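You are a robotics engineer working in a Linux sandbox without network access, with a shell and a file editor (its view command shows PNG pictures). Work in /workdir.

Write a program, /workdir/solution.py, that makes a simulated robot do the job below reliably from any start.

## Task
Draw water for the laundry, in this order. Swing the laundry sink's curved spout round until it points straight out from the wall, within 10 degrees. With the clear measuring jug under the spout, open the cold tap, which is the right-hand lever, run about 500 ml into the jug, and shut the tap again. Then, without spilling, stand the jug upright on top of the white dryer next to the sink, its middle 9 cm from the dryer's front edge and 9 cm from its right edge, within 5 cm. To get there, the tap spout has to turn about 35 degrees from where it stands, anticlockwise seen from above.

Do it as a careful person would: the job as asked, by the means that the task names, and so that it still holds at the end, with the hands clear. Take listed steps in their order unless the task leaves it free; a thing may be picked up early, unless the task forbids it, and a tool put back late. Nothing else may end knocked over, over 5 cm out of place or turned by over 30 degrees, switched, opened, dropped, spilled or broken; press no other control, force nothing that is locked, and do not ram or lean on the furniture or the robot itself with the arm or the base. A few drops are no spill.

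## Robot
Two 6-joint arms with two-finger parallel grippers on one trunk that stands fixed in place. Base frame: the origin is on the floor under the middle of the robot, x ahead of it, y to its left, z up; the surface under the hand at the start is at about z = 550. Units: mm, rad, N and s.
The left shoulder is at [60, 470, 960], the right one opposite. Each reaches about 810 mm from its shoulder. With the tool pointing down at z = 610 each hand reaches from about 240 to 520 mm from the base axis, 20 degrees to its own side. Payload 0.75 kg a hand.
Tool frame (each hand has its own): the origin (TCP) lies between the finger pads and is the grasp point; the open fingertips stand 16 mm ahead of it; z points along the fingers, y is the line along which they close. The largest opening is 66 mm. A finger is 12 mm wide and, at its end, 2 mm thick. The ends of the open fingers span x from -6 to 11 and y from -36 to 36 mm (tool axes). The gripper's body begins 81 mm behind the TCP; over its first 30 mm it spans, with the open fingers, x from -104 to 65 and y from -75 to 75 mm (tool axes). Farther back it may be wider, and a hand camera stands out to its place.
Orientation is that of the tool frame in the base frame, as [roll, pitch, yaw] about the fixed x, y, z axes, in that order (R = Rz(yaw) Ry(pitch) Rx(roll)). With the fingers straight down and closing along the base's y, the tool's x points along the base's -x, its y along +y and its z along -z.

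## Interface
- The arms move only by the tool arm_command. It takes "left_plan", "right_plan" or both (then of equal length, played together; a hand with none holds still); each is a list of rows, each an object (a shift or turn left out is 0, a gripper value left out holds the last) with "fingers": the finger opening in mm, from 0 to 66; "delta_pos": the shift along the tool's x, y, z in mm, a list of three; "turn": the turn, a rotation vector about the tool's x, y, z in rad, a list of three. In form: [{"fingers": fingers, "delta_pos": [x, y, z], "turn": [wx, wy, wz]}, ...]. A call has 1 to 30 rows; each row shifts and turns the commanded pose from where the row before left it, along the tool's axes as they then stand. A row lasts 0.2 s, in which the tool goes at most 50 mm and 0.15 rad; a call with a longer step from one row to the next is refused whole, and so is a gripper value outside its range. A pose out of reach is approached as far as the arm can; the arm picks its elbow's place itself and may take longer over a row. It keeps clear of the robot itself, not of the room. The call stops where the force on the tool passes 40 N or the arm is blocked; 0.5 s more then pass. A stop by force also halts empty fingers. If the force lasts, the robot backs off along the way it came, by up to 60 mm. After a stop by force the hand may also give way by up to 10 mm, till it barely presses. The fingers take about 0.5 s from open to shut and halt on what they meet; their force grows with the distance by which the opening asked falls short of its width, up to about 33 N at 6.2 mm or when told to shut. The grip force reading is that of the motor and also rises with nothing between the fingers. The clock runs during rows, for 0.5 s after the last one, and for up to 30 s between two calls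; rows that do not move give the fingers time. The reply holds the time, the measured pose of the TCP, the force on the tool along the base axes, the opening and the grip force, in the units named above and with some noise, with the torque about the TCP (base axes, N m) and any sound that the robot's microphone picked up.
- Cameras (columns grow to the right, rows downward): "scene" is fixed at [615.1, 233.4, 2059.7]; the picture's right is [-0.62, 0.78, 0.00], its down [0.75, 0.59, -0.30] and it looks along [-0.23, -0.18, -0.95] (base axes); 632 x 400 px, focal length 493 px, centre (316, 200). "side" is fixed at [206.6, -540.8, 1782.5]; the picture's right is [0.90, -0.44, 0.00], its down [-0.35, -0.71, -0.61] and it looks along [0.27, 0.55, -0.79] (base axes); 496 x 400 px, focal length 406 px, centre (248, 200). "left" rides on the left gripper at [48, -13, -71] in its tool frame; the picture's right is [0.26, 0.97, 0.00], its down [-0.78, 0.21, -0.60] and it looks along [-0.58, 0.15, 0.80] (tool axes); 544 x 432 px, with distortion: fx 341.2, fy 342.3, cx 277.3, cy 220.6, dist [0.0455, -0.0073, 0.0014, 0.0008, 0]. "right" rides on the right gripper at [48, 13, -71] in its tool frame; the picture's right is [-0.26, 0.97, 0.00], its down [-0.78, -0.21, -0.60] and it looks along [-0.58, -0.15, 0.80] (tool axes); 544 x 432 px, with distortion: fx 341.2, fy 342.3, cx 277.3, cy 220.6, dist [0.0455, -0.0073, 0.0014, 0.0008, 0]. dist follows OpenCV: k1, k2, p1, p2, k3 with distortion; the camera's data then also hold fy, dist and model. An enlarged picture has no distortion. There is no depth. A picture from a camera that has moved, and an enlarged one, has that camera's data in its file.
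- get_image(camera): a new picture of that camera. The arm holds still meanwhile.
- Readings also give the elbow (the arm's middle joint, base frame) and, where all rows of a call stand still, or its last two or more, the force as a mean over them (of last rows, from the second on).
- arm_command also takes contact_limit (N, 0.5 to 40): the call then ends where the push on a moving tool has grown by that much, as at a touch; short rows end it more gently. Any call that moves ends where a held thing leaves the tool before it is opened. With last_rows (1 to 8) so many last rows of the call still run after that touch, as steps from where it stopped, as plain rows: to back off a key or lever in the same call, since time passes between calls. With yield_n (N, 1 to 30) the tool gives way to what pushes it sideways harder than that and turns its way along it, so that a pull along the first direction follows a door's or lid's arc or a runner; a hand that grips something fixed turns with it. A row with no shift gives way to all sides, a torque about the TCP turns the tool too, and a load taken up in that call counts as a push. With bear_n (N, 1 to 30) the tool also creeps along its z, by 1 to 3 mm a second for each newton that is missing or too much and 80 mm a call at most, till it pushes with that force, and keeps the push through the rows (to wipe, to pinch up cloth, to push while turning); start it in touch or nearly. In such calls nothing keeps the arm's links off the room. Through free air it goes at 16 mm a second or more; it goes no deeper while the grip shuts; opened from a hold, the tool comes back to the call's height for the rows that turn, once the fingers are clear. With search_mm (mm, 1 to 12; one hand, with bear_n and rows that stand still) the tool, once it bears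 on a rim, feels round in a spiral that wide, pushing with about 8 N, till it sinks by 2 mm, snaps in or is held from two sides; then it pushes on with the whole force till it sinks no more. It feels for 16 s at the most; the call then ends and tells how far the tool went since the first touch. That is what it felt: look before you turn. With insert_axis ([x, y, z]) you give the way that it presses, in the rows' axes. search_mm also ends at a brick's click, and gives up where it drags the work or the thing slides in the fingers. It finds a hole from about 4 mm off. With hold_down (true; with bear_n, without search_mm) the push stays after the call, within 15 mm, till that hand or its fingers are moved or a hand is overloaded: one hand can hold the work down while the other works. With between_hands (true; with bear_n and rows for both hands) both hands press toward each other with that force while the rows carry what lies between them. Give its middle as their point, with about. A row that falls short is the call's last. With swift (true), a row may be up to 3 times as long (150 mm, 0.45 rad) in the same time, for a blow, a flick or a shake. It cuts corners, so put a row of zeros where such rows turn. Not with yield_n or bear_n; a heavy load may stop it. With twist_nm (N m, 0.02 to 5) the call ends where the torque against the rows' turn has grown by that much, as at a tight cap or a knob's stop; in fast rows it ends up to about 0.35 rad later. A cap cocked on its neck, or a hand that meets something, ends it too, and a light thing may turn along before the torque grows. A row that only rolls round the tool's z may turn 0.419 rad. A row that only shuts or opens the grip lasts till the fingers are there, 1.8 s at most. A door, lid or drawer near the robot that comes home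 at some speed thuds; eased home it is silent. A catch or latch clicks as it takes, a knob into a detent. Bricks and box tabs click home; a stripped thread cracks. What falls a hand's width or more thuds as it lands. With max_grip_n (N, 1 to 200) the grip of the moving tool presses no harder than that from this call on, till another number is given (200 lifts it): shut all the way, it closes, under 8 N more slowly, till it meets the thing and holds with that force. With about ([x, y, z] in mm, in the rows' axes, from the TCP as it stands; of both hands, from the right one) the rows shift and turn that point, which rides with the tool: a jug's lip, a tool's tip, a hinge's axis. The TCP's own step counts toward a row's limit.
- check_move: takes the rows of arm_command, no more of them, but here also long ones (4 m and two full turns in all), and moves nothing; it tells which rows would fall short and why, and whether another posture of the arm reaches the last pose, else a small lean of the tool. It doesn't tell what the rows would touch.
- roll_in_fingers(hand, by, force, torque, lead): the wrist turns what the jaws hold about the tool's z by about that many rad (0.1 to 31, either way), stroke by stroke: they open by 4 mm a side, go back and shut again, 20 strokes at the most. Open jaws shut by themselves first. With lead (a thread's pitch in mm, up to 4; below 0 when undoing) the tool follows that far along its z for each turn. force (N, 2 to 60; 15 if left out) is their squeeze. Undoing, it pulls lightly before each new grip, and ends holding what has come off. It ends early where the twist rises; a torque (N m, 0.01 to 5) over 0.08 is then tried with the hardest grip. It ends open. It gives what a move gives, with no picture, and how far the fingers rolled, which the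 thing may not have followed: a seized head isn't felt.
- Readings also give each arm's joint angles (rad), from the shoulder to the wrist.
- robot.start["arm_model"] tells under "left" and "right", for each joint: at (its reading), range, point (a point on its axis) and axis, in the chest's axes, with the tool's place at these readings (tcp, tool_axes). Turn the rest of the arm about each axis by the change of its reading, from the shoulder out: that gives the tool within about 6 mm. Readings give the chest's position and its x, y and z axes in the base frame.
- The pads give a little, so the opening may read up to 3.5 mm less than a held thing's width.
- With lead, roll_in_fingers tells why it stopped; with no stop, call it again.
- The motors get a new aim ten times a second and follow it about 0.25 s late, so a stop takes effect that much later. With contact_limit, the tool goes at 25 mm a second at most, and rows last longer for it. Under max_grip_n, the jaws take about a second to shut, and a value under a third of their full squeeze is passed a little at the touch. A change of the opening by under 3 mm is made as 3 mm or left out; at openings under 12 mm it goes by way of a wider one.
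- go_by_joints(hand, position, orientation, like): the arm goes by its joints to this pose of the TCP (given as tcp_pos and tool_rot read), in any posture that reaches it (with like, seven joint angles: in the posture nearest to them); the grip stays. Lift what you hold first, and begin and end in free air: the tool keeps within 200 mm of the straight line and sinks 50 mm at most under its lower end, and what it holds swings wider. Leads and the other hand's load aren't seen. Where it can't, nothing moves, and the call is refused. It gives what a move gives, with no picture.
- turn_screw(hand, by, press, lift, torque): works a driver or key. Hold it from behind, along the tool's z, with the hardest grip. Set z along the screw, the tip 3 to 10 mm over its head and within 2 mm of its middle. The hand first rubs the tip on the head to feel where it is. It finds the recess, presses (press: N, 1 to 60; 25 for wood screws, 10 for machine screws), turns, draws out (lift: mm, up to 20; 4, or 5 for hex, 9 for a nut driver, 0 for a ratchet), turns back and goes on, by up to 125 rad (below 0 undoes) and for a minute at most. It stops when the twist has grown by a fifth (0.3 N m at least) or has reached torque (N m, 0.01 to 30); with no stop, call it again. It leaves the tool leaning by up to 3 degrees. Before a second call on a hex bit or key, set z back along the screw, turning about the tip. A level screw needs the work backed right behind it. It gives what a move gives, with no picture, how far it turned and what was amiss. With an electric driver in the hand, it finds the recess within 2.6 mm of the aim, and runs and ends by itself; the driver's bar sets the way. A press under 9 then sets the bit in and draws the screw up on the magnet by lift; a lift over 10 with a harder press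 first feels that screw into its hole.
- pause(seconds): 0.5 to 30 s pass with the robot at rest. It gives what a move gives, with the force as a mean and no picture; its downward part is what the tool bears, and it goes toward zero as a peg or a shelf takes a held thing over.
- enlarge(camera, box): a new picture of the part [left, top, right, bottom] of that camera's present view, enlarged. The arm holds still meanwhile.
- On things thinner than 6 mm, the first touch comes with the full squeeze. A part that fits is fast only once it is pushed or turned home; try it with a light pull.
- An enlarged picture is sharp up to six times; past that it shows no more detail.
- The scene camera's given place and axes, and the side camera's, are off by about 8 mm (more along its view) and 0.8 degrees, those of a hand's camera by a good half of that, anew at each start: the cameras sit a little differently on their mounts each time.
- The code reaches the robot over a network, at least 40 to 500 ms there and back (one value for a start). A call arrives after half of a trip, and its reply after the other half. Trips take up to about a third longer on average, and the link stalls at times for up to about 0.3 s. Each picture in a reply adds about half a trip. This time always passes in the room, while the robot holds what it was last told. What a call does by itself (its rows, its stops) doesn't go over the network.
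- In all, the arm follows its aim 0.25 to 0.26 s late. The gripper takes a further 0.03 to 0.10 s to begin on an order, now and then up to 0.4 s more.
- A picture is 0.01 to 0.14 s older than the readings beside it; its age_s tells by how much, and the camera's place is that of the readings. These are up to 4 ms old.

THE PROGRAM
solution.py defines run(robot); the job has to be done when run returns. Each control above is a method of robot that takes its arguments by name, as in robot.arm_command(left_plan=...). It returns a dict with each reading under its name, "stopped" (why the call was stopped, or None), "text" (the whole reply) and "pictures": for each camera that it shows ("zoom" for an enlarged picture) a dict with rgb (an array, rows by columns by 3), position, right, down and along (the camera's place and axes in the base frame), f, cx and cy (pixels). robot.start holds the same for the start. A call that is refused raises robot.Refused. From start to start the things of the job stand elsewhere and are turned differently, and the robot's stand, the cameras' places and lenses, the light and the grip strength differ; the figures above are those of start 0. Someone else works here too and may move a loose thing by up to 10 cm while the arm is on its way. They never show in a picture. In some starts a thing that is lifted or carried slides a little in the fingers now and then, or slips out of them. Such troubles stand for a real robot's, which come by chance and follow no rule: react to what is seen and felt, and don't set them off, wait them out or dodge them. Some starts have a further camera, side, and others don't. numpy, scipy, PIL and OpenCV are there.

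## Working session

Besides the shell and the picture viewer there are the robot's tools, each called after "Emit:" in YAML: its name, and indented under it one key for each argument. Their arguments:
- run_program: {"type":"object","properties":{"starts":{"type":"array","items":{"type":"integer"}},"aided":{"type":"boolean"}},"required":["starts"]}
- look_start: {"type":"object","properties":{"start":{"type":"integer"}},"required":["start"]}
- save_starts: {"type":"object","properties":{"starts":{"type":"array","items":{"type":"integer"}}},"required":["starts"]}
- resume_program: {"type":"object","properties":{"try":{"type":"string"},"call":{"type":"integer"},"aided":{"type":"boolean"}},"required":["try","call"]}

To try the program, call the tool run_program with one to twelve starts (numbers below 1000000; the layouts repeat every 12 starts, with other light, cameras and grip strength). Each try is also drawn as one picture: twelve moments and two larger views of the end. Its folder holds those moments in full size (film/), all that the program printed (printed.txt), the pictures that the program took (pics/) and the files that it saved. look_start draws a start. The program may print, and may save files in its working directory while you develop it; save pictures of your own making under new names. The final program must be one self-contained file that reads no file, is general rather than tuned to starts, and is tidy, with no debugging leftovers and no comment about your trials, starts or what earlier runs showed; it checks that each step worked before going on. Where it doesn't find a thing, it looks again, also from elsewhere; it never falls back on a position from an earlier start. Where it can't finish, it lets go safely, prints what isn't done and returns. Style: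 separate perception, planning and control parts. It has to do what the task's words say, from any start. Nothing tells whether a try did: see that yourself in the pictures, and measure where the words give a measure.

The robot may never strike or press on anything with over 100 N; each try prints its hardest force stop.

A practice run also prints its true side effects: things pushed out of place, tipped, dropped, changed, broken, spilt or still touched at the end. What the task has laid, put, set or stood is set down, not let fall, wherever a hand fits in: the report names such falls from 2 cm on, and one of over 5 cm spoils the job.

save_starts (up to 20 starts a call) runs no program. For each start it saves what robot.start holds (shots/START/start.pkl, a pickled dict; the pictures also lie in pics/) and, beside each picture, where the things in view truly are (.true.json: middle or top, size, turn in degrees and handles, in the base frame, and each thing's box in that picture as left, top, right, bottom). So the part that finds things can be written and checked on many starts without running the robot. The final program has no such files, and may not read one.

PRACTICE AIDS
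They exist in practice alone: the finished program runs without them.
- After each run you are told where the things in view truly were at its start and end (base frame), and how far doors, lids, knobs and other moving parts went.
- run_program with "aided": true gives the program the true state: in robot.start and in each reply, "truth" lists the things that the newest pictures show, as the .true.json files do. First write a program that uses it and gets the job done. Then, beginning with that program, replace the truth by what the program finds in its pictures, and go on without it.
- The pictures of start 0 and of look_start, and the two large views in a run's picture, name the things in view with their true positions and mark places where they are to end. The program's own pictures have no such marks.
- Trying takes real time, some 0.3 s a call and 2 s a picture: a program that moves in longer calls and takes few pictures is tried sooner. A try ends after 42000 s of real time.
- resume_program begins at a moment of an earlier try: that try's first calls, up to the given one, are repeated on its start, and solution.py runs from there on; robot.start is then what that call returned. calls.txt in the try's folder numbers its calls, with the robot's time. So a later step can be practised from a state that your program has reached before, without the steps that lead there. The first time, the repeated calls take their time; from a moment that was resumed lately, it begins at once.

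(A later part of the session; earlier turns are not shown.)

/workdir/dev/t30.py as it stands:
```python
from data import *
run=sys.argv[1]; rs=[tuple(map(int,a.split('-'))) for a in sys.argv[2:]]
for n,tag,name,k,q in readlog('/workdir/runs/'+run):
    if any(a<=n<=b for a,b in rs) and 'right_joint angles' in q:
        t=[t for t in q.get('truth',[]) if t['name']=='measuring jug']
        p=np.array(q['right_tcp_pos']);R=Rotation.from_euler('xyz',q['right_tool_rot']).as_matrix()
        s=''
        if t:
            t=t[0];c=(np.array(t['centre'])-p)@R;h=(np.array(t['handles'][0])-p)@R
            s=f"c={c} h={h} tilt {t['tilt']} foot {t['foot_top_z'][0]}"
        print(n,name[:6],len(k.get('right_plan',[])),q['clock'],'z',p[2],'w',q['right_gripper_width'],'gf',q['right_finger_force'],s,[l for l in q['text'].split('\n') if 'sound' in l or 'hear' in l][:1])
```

Emit:
run_program:
  starts: [120,121,122,123,124,125,126,127,128,129,130,131]
  aided: true

```text
start 120: the program ran to its end; ended at 206 s after 209 calls; force stops 0; side effects: none; picture: runs/041_start120/film.png
truly, at the start (base frame, mm): tap spout middle [733.0, -225.0, 1130.0], turned to -35.0 degrees (shut 0.0, open 60.0); measuring jug middle [589.0, -318.0, 622.0], turned 2.0 degrees; tumble dryer top top [535.0, 410.0, 850.0], turned -90.0 degrees; hand towel middle [552.0, 548.0, 861.0], its own corners [[401.0, 650.0, 853.0], [399.0, 643.0, 859.0], [397.0, 635.0, 864.0], [415.0, 649.0, 870.0]], 26% lying open; tumble dryer program dial middle [236.0, 415.0, 776.0], turned to 0.0 degrees (shut 0.0, open 315.0); tumble dryer water tank middle [318.0, 598.0, 768.0], slid to 0.0 (shut 0.0, open 200.0)
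truly, at the end (base frame, mm): tap spout middle [719.0, -274.0, 1130.0], turned to 3.0 degrees (shut 0.0, open 60.0); measuring jug middle [330.0, 181.0, 922.0], turned -112.0 degrees; tumble dryer top top [535.0, 410.0, 850.0], turned -90.0 degrees; tumble dryer program dial middle [236.0, 415.0, 776.0], turned to 0.0 degrees (shut 0.0, open 315.0); hand towel middle [552.0, 548.0, 861.0], its own corners [[401.0, 650.0, 853.0], [399.0, 643.0, 859.0], [397.0, 635.0, 864.0], [415.0, 649.0, 870.0]], 26% lying open
truly, parts that move: tap spout turns from 0 (shut) to 60 (open) degrees: -35 at the start, -35.3 to 3 on the way, 3 at the end; tumble dryer program dial turns from 0 (shut) to 315 (open) degrees: 0 at the start, 0 to 0 on the way, 0 at the end; tumble dryer water tank slides from 0 (shut) to 200 (open) mm: 0 at the start, 0 to 0 on the way, 0 at the end; tumble dryer start button slides from 0 (shut) to 2 (open) mm: -0 at the start, -0 to -0 on the way, -0 at the end; hot tap turns from 0 (shut) to 85 (open) degrees: 0 at the start, 0 to 0 on the way, 0 at the end; cold tap turns from 0 (shut) to 85 (open) degrees: 0 at the start, 0 to 27.4 on the way, -0 at the end
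Done: the jug stands on the dryer with about 505 ml in it.

start 121: the program ran to its end; ended at 247 s after 182 calls; force stops 0; side effects: none; picture: runs/041_start121/film.png
truly, at the start (base frame, mm): tap spout middle [733.0, -175.0, 1130.0], turned to -35.0 degrees (shut 0.0, open 60.0); measuring jug middle [596.0, -230.0, 622.0], turned 1.0 degrees; tumble dryer top top [535.0, 460.0, 850.0], turned -90.0 degrees; tumble dryer program dial middle [236.0, 465.0, 776.0], turned to 0.0 degrees (shut 0.0, open 315.0); hand towel middle [552.0, 598.0, 861.0], its own corners [[401.0, 700.0, 853.0], [399.0, 693.0, 859.0], [397.0, 685.0, 864.0], [415.0, 699.0, 870.0]], 26% lying open; lint roller middle [614.0, 320.0, 1446.0], turned -96.0 degrees
truly, at the end (base frame, mm): tap spout middle [719.0, -221.0, 1130.0], turned to 0.6 degrees (shut 0.0, open 60.0); measuring jug middle [332.0, 235.0, 922.0], turned -109.0 degrees; tumble dryer top top [535.0, 460.0, 850.0], turned -90.0 degrees; tumble dryer program dial middle [236.0, 465.0, 776.0], turned to 0.0 degrees (shut 0.0, open 315.0); hand towel middle [552.0, 598.0, 861.0], its own corners [[401.0, 700.0, 853.0], [399.0, 693.0, 859.0], [397.0, 685.0, 864.0], [415.0, 699.0, 870.0]], 26% lying open
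truly, parts that move: tap spout turns from 0 (shut) to 60 (open) degrees: -35 at the start, -35 to 0.6 on the way, 0.6 at the end; tumble dryer program dial turns from 0 (shut) to 315 (open) degrees: 0 at the start, 0 to 0 on the way, 0 at the end; hot tap turns from 0 (shut) to 85 (open) degrees: 0 at the start, 0 to 0 on the way, 0 at the end; cold tap turns from 0 (shut) to 85 (open) degrees: 0 at the start, 0 to 28.6 on the way, -0 at the end; tumble dryer power button slides from 0 (shut) to 2 (open) mm: -0 at the start, -0 to -0 on the way, -0 at the end; tumble dryer start button slides from 0 (shut) to 2 (open) mm: -0 at the start, -0 to -0 on the way, -0 at the end
Done: the jug stands on the dryer with about 497 ml in it.

start 122: the program ran to its end; ended at 231 s after 194 calls; force stops 1, the hardest at 40 N; side effects: none; picture: runs/041_start122/film.png
truly, at the start (base frame, mm): tap spout middle [733.0, -225.0, 1130.0], turned to -35.0 degrees (shut 0.0, open 60.0); measuring jug middle [595.0, -309.0, 622.0], turned 180.0 degrees; tumble dryer top top [535.0, 410.0, 850.0], turned -90.0 degrees; hand towel middle [552.0, 548.0, 861.0], its own corners [[401.0, 650.0, 853.0], [399.0, 643.0, 859.0], [397.0, 635.0, 864.0], [415.0, 649.0, 870.0]], 26% lying open; tumble dryer program dial middle [236.0, 415.0, 776.0], turned to 0.0 degrees (shut 0.0, open 315.0); tumble dryer water tank middle [318.0, 598.0, 768.0], slid to 0.0 (shut 0.0, open 200.0)
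truly, at the end (base frame, mm): tap spout middle [719.0, -272.0, 1130.0], turned to 1.5 degrees (shut 0.0, open 60.0); measuring jug middle [331.0, 184.0, 922.0], turned -112.0 degrees; tumble dryer top top [535.0, 410.0, 850.0], turned -90.0 degrees; hand towel middle [552.0, 548.0, 861.0], its own corners [[401.0, 650.0, 853.0], [399.0, 643.0, 859.0], [397.0, 635.0, 864.0], [415.0, 649.0, 870.0]], 26% lying open; tumble dryer program dial middle [236.0, 415.0, 776.0], turned to 0.0 degrees (shut 0.0, open 315.0); tumble dryer water tank middle [318.0, 598.0, 768.0], slid to 0.0 (shut 0.0, open 200.0)
truly, parts that move: tap spout turns from 0 (shut) to 60 (open) degrees: -35 at the start, -35 to 1.5 on the way, 1.5 at the end; tumble dryer program dial turns from 0 (shut) to 315 (open) degrees: 0 at the start, 0 to 0 on the way, 0 at the end; tumble dryer water tank slides from 0 (shut) to 200 (open) mm: 0 at the start, 0 to 0 on the way, 0 at the end; tumble dryer start button slides from 0 (shut) to 2 (open) mm: -0 at the start, -0 to -0 on the way, -0 at the end; hot tap turns from 0 (shut) to 85 (open) degrees: 0 at the start, 0 to 0 on the way, 0 at the end; cold tap turns from 0 (shut) to 85 (open) degrees: 0 at the start, 0 to 27.8 on the way, -0 at the end
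STOP 56 lead stopped in row 8 (right hand): the force on the tool passed its limit at 40 N (the readings are from after the stop); the commanded pose is now the measured one
Done: the jug stands on the dryer with about 505 ml in it.

start 123: the program ran to its end; ended at 285 s after 173 calls; force stops 0; side effects: none; picture: runs/041_start123/film.png
truly, at the start (base frame, mm): tap spout middle [733.0, -175.0, 1130.0], turned to -35.0 degrees (shut 0.0, open 60.0); measuring jug middle [573.0, -189.0, 622.0], turned 89.0 degrees; tumble dryer top top [535.0, 460.0, 850.0], turned -90.0 degrees; tumble dryer program dial middle [236.0, 465.0, 776.0], turned to 0.0 degrees (shut 0.0, open 315.0); lint roller middle [614.0, 320.0, 1446.0], turned -96.0 degrees; hand towel middle [552.0, 598.0, 861.0], its own corners [[401.0, 700.0, 853.0], [399.0, 693.0, 859.0], [397.0, 685.0, 864.0], [415.0, 699.0, 870.0]], 26% lying open
truly, at the end (base frame, mm): tap spout middle [719.0, -222.0, 1130.0], turned to 1.1 degrees (shut 0.0, open 60.0); measuring jug middle [330.0, 233.0, 922.0], turned -111.0 degrees; tumble dryer top top [535.0, 460.0, 850.0], turned -90.0 degrees; tumble dryer program dial middle [236.0, 465.0, 776.0], turned to 0.0 degrees (shut 0.0, open 315.0); lint roller middle [614.0, 320.0, 1446.0], turned -96.0 degrees; hand towel middle [552.0, 598.0, 861.0], its own corners [[401.0, 700.0, 853.0], [399.0, 693.0, 859.0], [397.0, 685.0, 864.0], [415.0, 699.0, 870.0]], 26% lying open
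truly, parts that move: tap spout turns from 0 (shut) to 60 (open) degrees: -35 at the start, -35 to 1.1 on the way, 1.1 at the end; tumble dryer program dial turns from 0 (shut) to 315 (open) degrees: 0 at the start, 0 to 0 on the way, 0 at the end; hot tap turns from 0 (shut) to 85 (open) degrees: 0 at the start, 0 to 0 on the way, 0 at the end; cold tap turns from 0 (shut) to 85 (open) degrees: 0 at the start, 0 to 27.8 on the way, -0 at the end; tumble dryer power button slides from 0 (shut) to 2 (open) mm: -0 at the start, -0 to -0 on the way, -0 at the end; tumble dryer start button slides from 0 (shut) to 2 (open) mm: -0 at the start, -0 to -0 on the way, -0 at the end
Done: the jug stands on the dryer with about 501 ml in it.

start 124: the program ran to its end; ended at 176 s after 150 calls; force stops 1, the hardest at 40 N; side effects: none; picture: runs/041_start124/film.png
truly, at the start (base frame, mm): tap spout middle [733.0, -225.0, 1130.0], turned to -35.0 degrees (shut 0.0, open 60.0); measuring jug middle [571.0, -308.0, 622.0], turned 177.0 degrees; tumble dryer top top [535.0, 410.0, 850.0], turned -90.0 degrees; hand towel middle [552.0, 548.0, 861.0], its own corners [[401.0, 650.0, 853.0], [399.0, 643.0, 859.0], [397.0, 635.0, 864.0], [415.0, 649.0, 870.0]], 26% lying open; tumble dryer program dial middle [236.0, 415.0, 776.0], turned to 0.0 degrees (shut 0.0, open 315.0); tumble dryer water tank middle [318.0, 598.0, 768.0], slid to 0.0 (shut 0.0, open 200.0)
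truly, at the end (base frame, mm): tap spout middle [719.0, -268.0, 1130.0], turned to -1.9 degrees (shut 0.0, open 60.0); measuring jug middle [333.0, 180.0, 922.0], turned -113.0 degrees; tumble dryer top top [535.0, 410.0, 850.0], turned -90.0 degrees; hand towel middle [552.0, 548.0, 861.0], its own corners [[401.0, 650.0, 853.0], [399.0, 643.0, 859.0], [397.0, 635.0, 864.0], [415.0, 649.0, 870.0]], 26% lying open; tumble dryer program dial middle [236.0, 415.0, 776.0], turned to 0.0 degrees (shut 0.0, open 315.0)
truly, parts that move: tap spout turns from 0 (shut) to 60 (open) degrees: -35 at the start, -35 to -1.9 on the way, -1.9 at the end; tumble dryer program dial turns from 0 (shut) to 315 (open) degrees: 0 at the start, 0 to 0 on the way, 0 at the end; tumble dryer water tank slides from 0 (shut) to 200 (open) mm: 0 at the start, 0 to 0 on the way, 0 at the end; tumble dryer start button slides from 0 (shut) to 2 (open) mm: -0 at the start, -0 to -0 on the way, -0 at the end; hot tap turns from 0 (shut) to 85 (open) degrees: 0 at the start, 0 to 0 on the way, 0 at the end; cold tap turns from 0 (shut) to 85 (open) degrees: 0 at the start, 0 to 29.1 on the way, -0 at the end
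STOP 98 lever stopped in row 8 (right hand): the force on the tool passed its limit at 40 N (the readings are from after the stop); the commanded pose is now the measured one
Done: the jug stands on the dryer with about 510 ml in it.

start 125: the program ran to its end; ended at 216 s after 141 calls; force stops 0; side effects: none; picture: runs/041_start125/film.png
truly, at the start (base frame, mm): tap spout middle [733.0, -225.0, 1130.0], turned to -35.0 degrees (shut 0.0, open 60.0); measuring jug middle [595.0, -304.0, 622.0], turned 180.0 degrees; tumble dryer top top [535.0, 410.0, 850.0], turned -90.0 degrees; hand towel middle [552.0, 549.0, 861.0], its own corners [[401.0, 650.0, 853.0], [399.0, 643.0, 859.0], [396.0, 635.0, 864.0], [415.0, 649.0, 870.0]], 26% lying open; tumble dryer program dial middle [236.0, 415.0, 776.0], turned to 0.0 degrees (shut 0.0, open 315.0); tumble dryer water tank middle [318.0, 598.0, 768.0], slid to 0.0 (shut 0.0, open 200.0)
truly, at the end (base frame, mm): tap spout middle [719.0, -272.0, 1130.0], turned to 1.8 degrees (shut 0.0, open 60.0); measuring jug middle [329.0, 181.0, 922.0], turned -112.0 degrees; tumble dryer top top [535.0, 410.0, 850.0], turned -90.0 degrees; tumble dryer program dial middle [236.0, 415.0, 776.0], turned to 0.0 degrees (shut 0.0, open 315.0); hand towel middle [552.0, 549.0, 861.0], its own corners [[401.0, 650.0, 853.0], [399.0, 643.0, 859.0], [396.0, 635.0, 864.0], [415.0, 649.0, 870.0]], 26% lying open
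truly, parts that move: tap spout turns from 0 (shut) to 60 (open) degrees: -35 at the start, -35.3 to 1.8 on the way, 1.8 at the end; tumble dryer program dial turns from 0 (shut) to 315 (open) degrees: 0 at the start, 0 to 0 on the way, 0 at the end; tumble dryer water tank slides from 0 (shut) to 200 (open) mm: 0 at the start, 0 to 0 on the way, 0 at the end; tumble dryer start button slides from 0 (shut) to 2 (open) mm: -0 at the start, -0 to -0 on the way, -0 at the end; hot tap turns from 0 (shut) to 85 (open) degrees: 0 at the start, 0 to 0 on the way, 0 at the end; cold tap turns from 0 (shut) to 85 (open) degrees: 0 at the start, 0 to 28.9 on the way, -0 at the end
Done: the jug stands on the dryer with about 532 ml in it.

start 126: the program ran to its end; ended at 161 s after 159 calls; force stops 1, the hardest at 40 N; side effects: none; picture: runs/041_start126/film.png
truly, at the start (base frame, mm): tap spout middle [733.0, -225.0, 1130.0], turned to -35.0 degrees (shut 0.0, open 60.0); measuring jug middle [593.0, -265.0, 622.0], turned 91.0 degrees; tumble dryer top top [535.0, 410.0, 850.0], turned -90.0 degrees; hand towel middle [552.0, 548.0, 861.0], its own corners [[401.0, 650.0, 853.0], [399.0, 643.0, 859.0], [397.0, 635.0, 864.0], [415.0, 649.0, 870.0]], 26% lying open; tumble dryer program dial middle [236.0, 415.0, 776.0], turned to 0.0 degrees (shut 0.0, open 315.0); tumble dryer water tank middle [318.0, 598.0, 768.0], slid to 0.0 (shut 0.0, open 200.0)
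truly, at the end (base frame, mm): tap spout middle [719.0, -267.0, 1130.0], turned to -2.0 degrees (shut 0.0, open 60.0); measuring jug middle [326.0, 183.0, 922.0], turned -112.0 degrees; tumble dryer top top [535.0, 410.0, 850.0], turned -90.0 degrees; tumble dryer program dial middle [236.0, 415.0, 776.0], turned to 0.0 degrees (shut 0.0, open 315.0); hand towel middle [552.0, 548.0, 861.0], its own corners [[401.0, 650.0, 853.0], [399.0, 643.0, 859.0], [397.0, 635.0, 864.0], [415.0, 649.0, 870.0]], 26% lying open; tumble dryer water tank middle [318.0, 598.0, 768.0], slid to 0.0 (shut 0.0, open 200.0)
truly, parts that move: tap spout turns from 0 (shut) to 60 (open) degrees: -35 at the start, -35 to -2 on the way, -2 at the end; tumble dryer program dial turns from 0 (shut) to 315 (open) degrees: 0 at the start, 0 to 0 on the way, 0 at the end; tumble dryer water tank slides from 0 (shut) to 200 (open) mm: 0 at the start, 0 to 0 on the way, 0 at the end; tumble dryer start button slides from 0 (shut) to 2 (open) mm: -0 at the start, -0 to -0 on the way, -0 at the end; hot tap turns from 0 (shut) to 85 (open) degrees: 0 at the start, 0 to 0 on the way, 0 at the end; cold tap turns from 0 (shut) to 85 (open) degrees: 0 at the start, 0 to 30.7 on the way, -0 at the end
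STOP 106 lever stopped in row 9 (right hand): the force on the tool passed its limit at 40 N (the readings are from after the stop); the commanded pose is now the measured one
Done: the jug stands on the dryer with about 505 ml in it.

start 127: the program ran to its end; ended at 165 s after 174 calls; force stops 0; side effects: none; picture: runs/041_start127/film.png
truly, at the start (base frame, mm): tap spout middle [733.0, -225.0, 1130.0], turned to -35.0 degrees (shut 0.0, open 60.0); measuring jug middle [576.0, -316.0, 622.0], turned 179.0 degrees; tumble dryer top top [535.0, 410.0, 850.0], turned -90.0 degrees; hand towel middle [552.0, 549.0, 861.0], its own corners [[401.0, 650.0, 853.0], [399.0, 643.0, 859.0], [396.0, 635.0, 864.0], [415.0, 649.0, 870.0]], 26% lying open; tumble dryer program dial middle [236.0, 415.0, 776.0], turned to 0.0 degrees (shut 0.0, open 315.0); tumble dryer water tank middle [318.0, 598.0, 768.0], slid to 0.0 (shut 0.0, open 200.0)
truly, at the end (base frame, mm): tap spout middle [719.0, -275.0, 1130.0], turned to 4.0 degrees (shut 0.0, open 60.0); measuring jug middle [327.0, 176.0, 922.0], turned -112.0 degrees; tumble dryer top top [535.0, 410.0, 850.0], turned -90.0 degrees; hand towel middle [552.0, 549.0, 861.0], its own corners [[401.0, 650.0, 853.0], [399.0, 643.0, 859.0], [396.0, 635.0, 864.0], [415.0, 649.0, 870.0]], 26% lying open; tumble dryer program dial middle [236.0, 415.0, 776.0], turned to 0.0 degrees (shut 0.0, open 315.0)
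truly, parts that move: tap spout turns from 0 (shut) to 60 (open) degrees: -35 at the start, -35.4 to 4 on the way, 4 at the end; tumble dryer program dial turns from 0 (shut) to 315 (open) degrees: 0 at the start, 0 to 0 on the way, 0 at the end; tumble dryer water tank slides from 0 (shut) to 200 (open) mm: 0 at the start, 0 to 0 on the way, 0 at the end; tumble dryer start button slides from 0 (shut) to 2 (open) mm: -0 at the start, -0 to -0 on the way, -0 at the end; hot tap turns from 0 (shut) to 85 (open) degrees: 0 at the start, 0 to 0 on the way, 0 at the end; cold tap turns from 0 (shut) to 85 (open) degrees: 0 at the start, 0 to 26.8 on the way, 0.1 at the end
Done: the jug stands on the dryer with about 497 ml in it.

start 128: the program ran to its end; ended at 201 s after 145 calls; force stops 0; side effects: none; picture: runs/041_start128/film.png
truly, at the start (base frame, mm): tap spout middle [733.0, -225.0, 1130.0], turned to -35.0 degrees (shut 0.0, open 60.0); measuring jug middle [615.0, -270.0, 622.0], turned 180.0 degrees; tumble dryer top top [535.0, 410.0, 850.0], turned -90.0 degrees; hand towel middle [552.0, 549.0, 861.0], its own corners [[401.0, 650.0, 853.0], [399.0, 643.0, 859.0], [396.0, 635.0, 864.0], [415.0, 649.0, 870.0]], 26% lying open; tumble dryer program dial middle [236.0, 415.0, 776.0], turned to 0.0 degrees (shut 0.0, open 315.0); tumble dryer water tank middle [318.0, 598.0, 768.0], slid to 0.0 (shut 0.0, open 200.0)
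truly, at the end (base frame, mm): tap spout middle [719.0, -273.0, 1130.0], turned to 2.5 degrees (shut 0.0, open 60.0); measuring jug middle [335.0, 183.0, 922.0], turned -112.0 degrees; tumble dryer top top [535.0, 410.0, 850.0], turned -90.0 degrees; hand towel middle [552.0, 549.0, 861.0], its own corners [[401.0, 650.0, 853.0], [399.0, 643.0, 859.0], [396.0, 635.0, 864.0], [415.0, 649.0, 870.0]], 26% lying open; tumble dryer program dial middle [236.0, 415.0, 776.0], turned to 0.0 degrees (shut 0.0, open 315.0)
truly, parts that move: tap spout turns from 0 (shut) to 60 (open) degrees: -35 at the start, -35 to 2.5 on the way, 2.5 at the end; tumble dryer program dial turns from 0 (shut) to 315 (open) degrees: 0 at the start, 0 to 0 on the way, 0 at the end; tumble dryer water tank slides from 0 (shut) to 200 (open) mm: 0 at the start, 0 to 0 on the way, 0 at the end; tumble dryer start button slides from 0 (shut) to 2 (open) mm: -0 at the start, -0 to -0 on the way, -0 at the end; hot tap turns from 0 (shut) to 85 (open) degrees: 0 at the start, 0 to 0 on the way, 0 at the end; cold tap turns from 0 (shut) to 85 (open) degrees: 0 at the start, 0 to 27.6 on the way, -0 at the end
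Done: the jug stands on the dryer with about 519 ml in it.

start 129: the program ran to its end; ended at 216 s after 143 calls; force stops 0; side effects: none; picture: runs/041_start129/film.png
truly, at the start (base frame, mm): tap spout middle [733.0, -275.0, 1130.0], turned to -35.0 degrees (shut 0.0, open 60.0); measuring jug middle [533.0, -298.0, 622.0], turned -3.0 degrees; tumble dryer top top [535.0, 360.0, 850.0], turned -90.0 degrees; hand towel middle [552.0, 498.0, 861.0], its own corners [[401.0, 600.0, 853.0], [399.0, 593.0, 859.0], [396.0, 585.0, 864.0], [415.0, 599.0, 870.0]], 26% lying open; tumble dryer water tank middle [318.0, 548.0, 768.0], slid to 0.0 (shut 0.0, open 200.0); tumble dryer program dial middle [236.0, 365.0, 776.0], turned to 0.0 degrees (shut 0.0, open 315.0)
truly, at the end (base frame, mm): tap spout middle [719.0, -323.0, 1130.0], turned to 1.8 degrees (shut 0.0, open 60.0); measuring jug middle [327.0, 138.0, 922.0], turned -113.0 degrees; tumble dryer top top [535.0, 360.0, 850.0], turned -90.0 degrees; hand towel middle [552.0, 498.0, 861.0], its own corners [[401.0, 600.0, 853.0], [399.0, 593.0, 859.0], [396.0, 585.0, 864.0], [415.0, 599.0, 870.0]], 26% lying open; tumble dryer water tank middle [318.0, 548.0, 768.0], slid to 0.0 (shut 0.0, open 200.0); tumble dryer program dial middle [236.0, 365.0, 776.0], turned to 0.0 degrees (shut 0.0, open 315.0)
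truly, parts that move: tap spout turns from 0 (shut) to 60 (open) degrees: -35 at the start, -35 to 1.8 on the way, 1.8 at the end; tumble dryer water tank slides from 0 (shut) to 200 (open) mm: 0 at the start, 0 to 0 on the way, 0 at the end; tumble dryer program dial turns from 0 (shut) to 315 (open) degrees: 0 at the start, 0 to 0 on the way, 0 at the end; tumble dryer start button slides from 0 (shut) to 2 (open) mm: -0 at the start, -0 to -0 on the way, -0 at the end; hot tap turns from 0 (shut) to 85 (open) degrees: 0 at the start, 0 to 0 on the way, 0 at the end; cold tap turns from 0 (shut) to 85 (open) degrees: 0 at the start, 0 to 29.4 on the way, -0 at the end
Done: the jug stands on the dryer with about 514 ml in it.

start 130: the program ran to its end; ended at 194 s after 185 calls; force stops 0; side effects: measuring jug tipped; picture: runs/041_start130/film.png
truly, at the start (base frame, mm): tap spout middle [733.0, -275.0, 1130.0], turned to -35.0 degrees (shut 0.0, open 60.0); measuring jug middle [593.0, -353.0, 622.0], turned -90.0 degrees; tumble dryer top top [535.0, 360.0, 850.0], turned -90.0 degrees; hand towel middle [552.0, 499.0, 861.0], its own corners [[401.0, 600.0, 853.0], [399.0, 593.0, 859.0], [396.0, 585.0, 864.0], [415.0, 599.0, 870.0]], 26% lying open; tumble dryer water tank middle [318.0, 548.0, 768.0], slid to 0.0 (shut 0.0, open 200.0); tumble dryer program dial middle [236.0, 365.0, 776.0], turned to 0.0 degrees (shut 0.0, open 315.0)
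truly, at the end (base frame, mm): tap spout middle [719.0, -320.0, 1130.0], turned to -0.1 degrees (shut 0.0, open 60.0); measuring jug middle [444.0, -279.0, 598.0], turned 138.0 degrees; tumble dryer top top [535.0, 360.0, 850.0], turned -90.0 degrees; hand towel middle [552.0, 499.0, 861.0], its own corners [[401.0, 600.0, 853.0], [399.0, 593.0, 859.0], [396.0, 585.0, 864.0], [415.0, 599.0, 870.0]], 26% lying open; tumble dryer program dial middle [236.0, 365.0, 776.0], turned to 0.0 degrees (shut 0.0, open 315.0); tumble dryer water tank middle [318.0, 548.0, 768.0], slid to 0.0 (shut 0.0, open 200.0)
truly, parts that move: tap spout turns from 0 (shut) to 60 (open) degrees: -35 at the start, -36.2 to -0.1 on the way, -0.1 at the end; tumble dryer water tank slides from 0 (shut) to 200 (open) mm: 0 at the start, 0 to 0 on the way, 0 at the end; tumble dryer program dial turns from 0 (shut) to 315 (open) degrees: 0 at the start, 0 to 0 on the way, 0 at the end; tumble dryer start button slides from 0 (shut) to 2 (open) mm: -0 at the start, -0 to -0 on the way, -0 at the end; hot tap turns from 0 (shut) to 85 (open) degrees: 0 at the start, 0 to 0 on the way, 0 at the end; cold tap turns from 0 (shut) to 85 (open) degrees: 0 at the start, 0 to 31.7 on the way, -0 at the end
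Stopped: the jug was not found standing in the sink. Not done: stand the jug in its place on the dryer

start 131: the program ran to its end; ended at 240 s after 195 calls; force stops 1, the hardest at 40 N; side effects: none; picture: runs/041_start131/film.png
truly, at the start (base frame, mm): tap spout middle [733.0, -225.0, 1130.0], turned to -35.0 degrees (shut 0.0, open 60.0); measuring jug middle [595.0, -305.0, 622.0], turned 180.0 degrees; tumble dryer top top [535.0, 410.0, 850.0], turned -90.0 degrees; hand towel middle [552.0, 549.0, 861.0], its own corners [[401.0, 650.0, 853.0], [399.0, 643.0, 859.0], [396.0, 635.0, 864.0], [415.0, 649.0, 870.0]], 26% lying open; tumble dryer program dial middle [236.0, 415.0, 776.0], turned to 0.0 degrees (shut 0.0, open 315.0); tumble dryer water tank middle [318.0, 598.0, 768.0], slid to 0.0 (shut 0.0, open 200.0)
truly, at the end (base frame, mm): tap spout middle [719.0, -270.0, 1130.0], turned to 0.0 degrees (shut 0.0, open 60.0); measuring jug middle [328.0, 183.0, 922.0], turned -114.0 degrees; tumble dryer top top [535.0, 410.0, 850.0], turned -90.0 degrees; tumble dryer program dial middle [236.0, 415.0, 776.0], turned to 0.0 degrees (shut 0.0, open 315.0); hand towel middle [552.0, 549.0, 861.0], its own corners [[401.0, 650.0, 853.0], [399.0, 643.0, 859.0], [396.0, 635.0, 864.0], [415.0, 649.0, 870.0]], 26% lying open
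truly, parts that move: tap spout turns from 0 (shut) to 60 (open) degrees: -35 at the start, -35.1 to 0 on the way, 0 at the end; tumble dryer program dial turns from 0 (shut) to 315 (open) degrees: 0 at the start, 0 to 0 on the way, 0 at the end; tumble dryer water tank slides from 0 (shut) to 200 (open) mm: 0 at the start, 0 to 0 on the way, 0 at the end; tumble dryer start button slides from 0 (shut) to 2 (open) mm: -0 at the start, -0 to -0 on the way, -0 at the end; hot tap turns from 0 (shut) to 85 (open) degrees: 0 at the start, 0 to 0 on the way, 0 at the end; cold tap turns from 0 (shut) to 85 (open) degrees: 0 at the start, 0 to 30.1 on the way, -0 at the end
STOP 94 lever stopped in row 8 (right hand): the force on the tool passed its limit at 40 N (the readings are from after the stop); the commanded pose is now the measured one
Done: the jug stands on the dryer with about 501 ml in it.
```

```bash
cd /workdir; tail -32 runs/041_start130/notes.txt | cut -c1-190; cd dev; python3 t30.py 041_start130 150-180
```

```text
111.9 #113 water 466.84 true 31.7
112.9 #114 flow 23.97 0.21
112.9 #114 lead [27.7 -3.2] true 31.7 | e=[-2.   4.6 -6.3] F=[19.  4. -3.] w=10.4 q=[2, 44, 72, -57, -24, 48]
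115.5 #115 lead [-1.9 -3.2] true 0.1 | e=[-3.   5.1 -4.5] F=[-33.  -4.   5.] w=10.4 q=[2, 51, 57, -72, -21, 68]
115.5 #115 closed true 0.1 | e=[-3.   5.1 -4.5] F=[-33.  -4.   5.] w=10.4 q=[2, 51, 57, -72, -21, 68]
117.9 #118 lever -0.20 0.89 true -0.0
122.3 #121 pressed 1.80 true -0.0 | e=[-0.5 -0.6 -7.4] F=[-24.  -3.   4.] w=4.6 q=[1, 45, 68, -64, -23, 56]
123.3 #123 lever -0.80 0.89 true -0.0
130.3 #130 jug [-183.6    8.3] yaw -130 0.55 true [-187.1    6.2] yaw -131 tilt 0
130.3 #133 jug [-184.5    8.1] yaw -130 0.62 true [-187.1    6.2] yaw -131 tilt 0
130.3 #134 water 505.32 true -0.0
130.3 #135 water 500.89 true -0.0
130.3 #136 water 500.89 true -0.0
130.3 #136 deliver_jug | e=[-1.2 -1.5 -2.4] F=[-1. -0.  4.] w=65.8 q=[19, 17, 109, -2, 54, 0]
136.9 #138 jug [-185.8   10.1] yaw -122 0.55 true [-187.6    7.3] yaw -123 tilt 0
148.6 #146 lifted tilt 7 seat 40.5 foot 551.0 tool 33.8 | e=[-2.2  3.  -1.6] F=[ 14.   3. -22.] w=13.9 q=[5, 58, 93, 75, 24, -117]
148.6 #147 seat 40.46 63.97 0.34 tilt 7 seat 39.9 foot 552.0 tool 33.8 | e=[-2.2  3.  -1.6] F=[ 14.   3. -22.] w=13.9 q=[5, 58, 93, 75, 24, -117]
150.0 #149 seat 40.80 63.86 0.36 tilt 0 seat 41.1 foot 596.0 tool 40.8 | e=[-0.6  1.3 -1.2] F=[ 15.   2. -22.] w=13.9 q=[3, 54, 97, 90, 28, -133]
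151.4 #151 seat 40.96 63.98 0.37 tilt 0 seat 40.6 foot 620.0 tool 41.1 | e=[-1.1  1.8 -1.5] F=[ 14.   3. -22.] w=13.9 q=[3, 50, 100, 87, 28, -129]
152.8 #153 seat 40.93 64.78 0.36 tilt 0 seat 40.6 foot 645.0 tool 41.0 | e=[-0.8  1.6 -1.4] F=[ 15.   2. -22.] w=13.9 q=[3, 46, 101, 82, 28, -124]
154.3 #155 seat 40.88 63.89 0.38 tilt 0 seat 41.4 foot 671.0 tool 41.1 | e=[-0.7  1.6 -1.3] F=[ 16.   2. -20.] w=13.9 q=[2, 42, 102, 77, 29, -118]
157.1 #157 seat 46.93 64.93 0.37 tilt 5 seat 46.1 foot 767.0 tool 41.5 | e=[1.1 2.  3.7] F=[ 15.   3. -17.] w=13.9 q=[-3, 11, 131, 71, 33, -116]
160.6 #159 seat 41.90 97.30 0.07 tilt 81 seat 126.6 foot 527.0 tool 45.1 | e=[16.3  3.3 26. ] F=[-11.  -2.  17.] w=15.1 q=[5, 52, 103, 116, 26, -149]
162.2 #160 lower tilt 81 seat 126.4 foot 527.0 tool 45.5 | e=[16.5  5.9 27.1] F=[11.  3. -5.] w=14.8 q=[5, 51, 104, 117, 27, -151]
166.8 #162 rest tilt 81 seat 127.8 foot 527.0 tool 46.9 | e=[24.1  4.4 35.6] F=[-13.  -1.  34.] w=14.8 q=[4, 52, 103, 119, 28, -152]
168.0 #163 released tilt 83 seat 127.5 foot 514.0 tool 45.4 | e=[17.5  4.1 22.8] F=[-6. -0. 17.] w=66.1 q=[4, 53, 103, 118, 28, -152]
174.5 #167 left 0.67
176.1 #169 left 0.57
176.1 #172 jug [-267.5    1.6] yaw 80 0.14 true [-343.   32.] yaw 138 tilt 86
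180.2 #176 jug [-354.6    7.9] yaw 23 0.14 true [-343.   32.] yaw 138 tilt 86
184.4 #180 jug [-268.6    1.8] yaw 80 0.15 true [-343.   32.] yaw 138 tilt 86
187.9 #181 released tilt 86 seat -56.6 foot 501.0 tool 0.6 | e=[-1.4 -1.1 -2.9] F=[ 2. -0.  5.] w=65.8 q=[19, 17, 109, -3, 54, 1]
150 arm_co 2 151.4 z 692.9 w 13.9 gf 33.0 c=[-41.4 -14.5  34.1] h=[ 16.3  -9.1 -22.5] tilt 0 foot 620.0 []
152 arm_co 2 152.8 z 717.8 w 13.9 gf 33.0 c=[-40.9 -14.6  33.5] h=[ 16.3  -8.8 -22.5] tilt 0 foot 645.0 []
154 arm_co 2 154.3 z 744.3 w 13.9 gf 33.5 c=[-41.2 -14.2  33.2] h=[ 16.4  -7.6 -23.3] tilt 1 foot 671.0 []
156 arm_co 9 157.1 z 852.5 w 13.9 gf 32.8 c=[-38.2 -10.7  39.2] h=[ 14.4  -7.5 -21.5] tilt 5 foot 767.0 []
158 arm_co 12 160.6 z 685.4 w 15.1 gf 32.4 c=[59.8 -8.5 27. ] h=[  8.2  -9.9 -34.4] tilt 81 foot 527.0 []
160 arm_co 3 162.2 z 685.4 w 14.8 gf 33.1 c=[60.  -9.6 26.8] h=[  8.2 -10.9 -34.5] tilt 81 foot 527.0 []
161 arm_co 14 165.6 z 685.1 w 14.8 gf 33.5 c=[61.2 -8.1 24.2] h=[  7.4 -10.4 -35.2] tilt 81 foot 527.0 []
162 arm_co 3 166.8 z 685.1 w 14.8 gf 33.0 c=[60.9 -8.6 24.5] h=[  7.6 -10.2 -35.3] tilt 81 foot 527.0 []
163 arm_co 2 168.0 z 672.1 w 66.1 gf 0.9 c=[49.6 -7.9 20.9] h=[ -2.6  13.3 -36.9] tilt 83 foot 514.0 []
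164 arm_co 6 169.8 z 736.9 w 65.8 gf 0.0 c=[ 79.6  69.3 102.8] h=[ 78.6 149.8  96.7] tilt 86 foot 537.0 []
165 go_by_ 0 172.7 z 857.1 w 65.8 gf 0.0 c=[-35.7  72.5 256.8] h=[ -9.4 141.1 288.9] tilt 86 foot 501.0 []
166 go_by_ 0 174.5 z 859.0 w 65.8 gf 0.0 c=[-33.   74.  258.6] h=[ -6.2 142.7 290.4] tilt 86 foot 501.0 []
168 go_by_ 0 176.1 z 859.3 w 65.8 gf 0.2 c=[-32.3  73.9 259. ] h=[ -5.6 142.6 290.8] tilt 86 foot 501.0 []
173 go_by_ 0 180.2 z 1128.8 w 65.8 gf 0.0 c=[-127.    92.1  519.2] h=[-100.4  160.   552.8] tilt 86 foot 501.0 []
177 go_by_ 0 184.4 z 855.3 w 65.8 gf 0.2 c=[-37.3  73.9 254.5] h=[-10.7 142.6 286.4] tilt 86 foot 501.0 []
```

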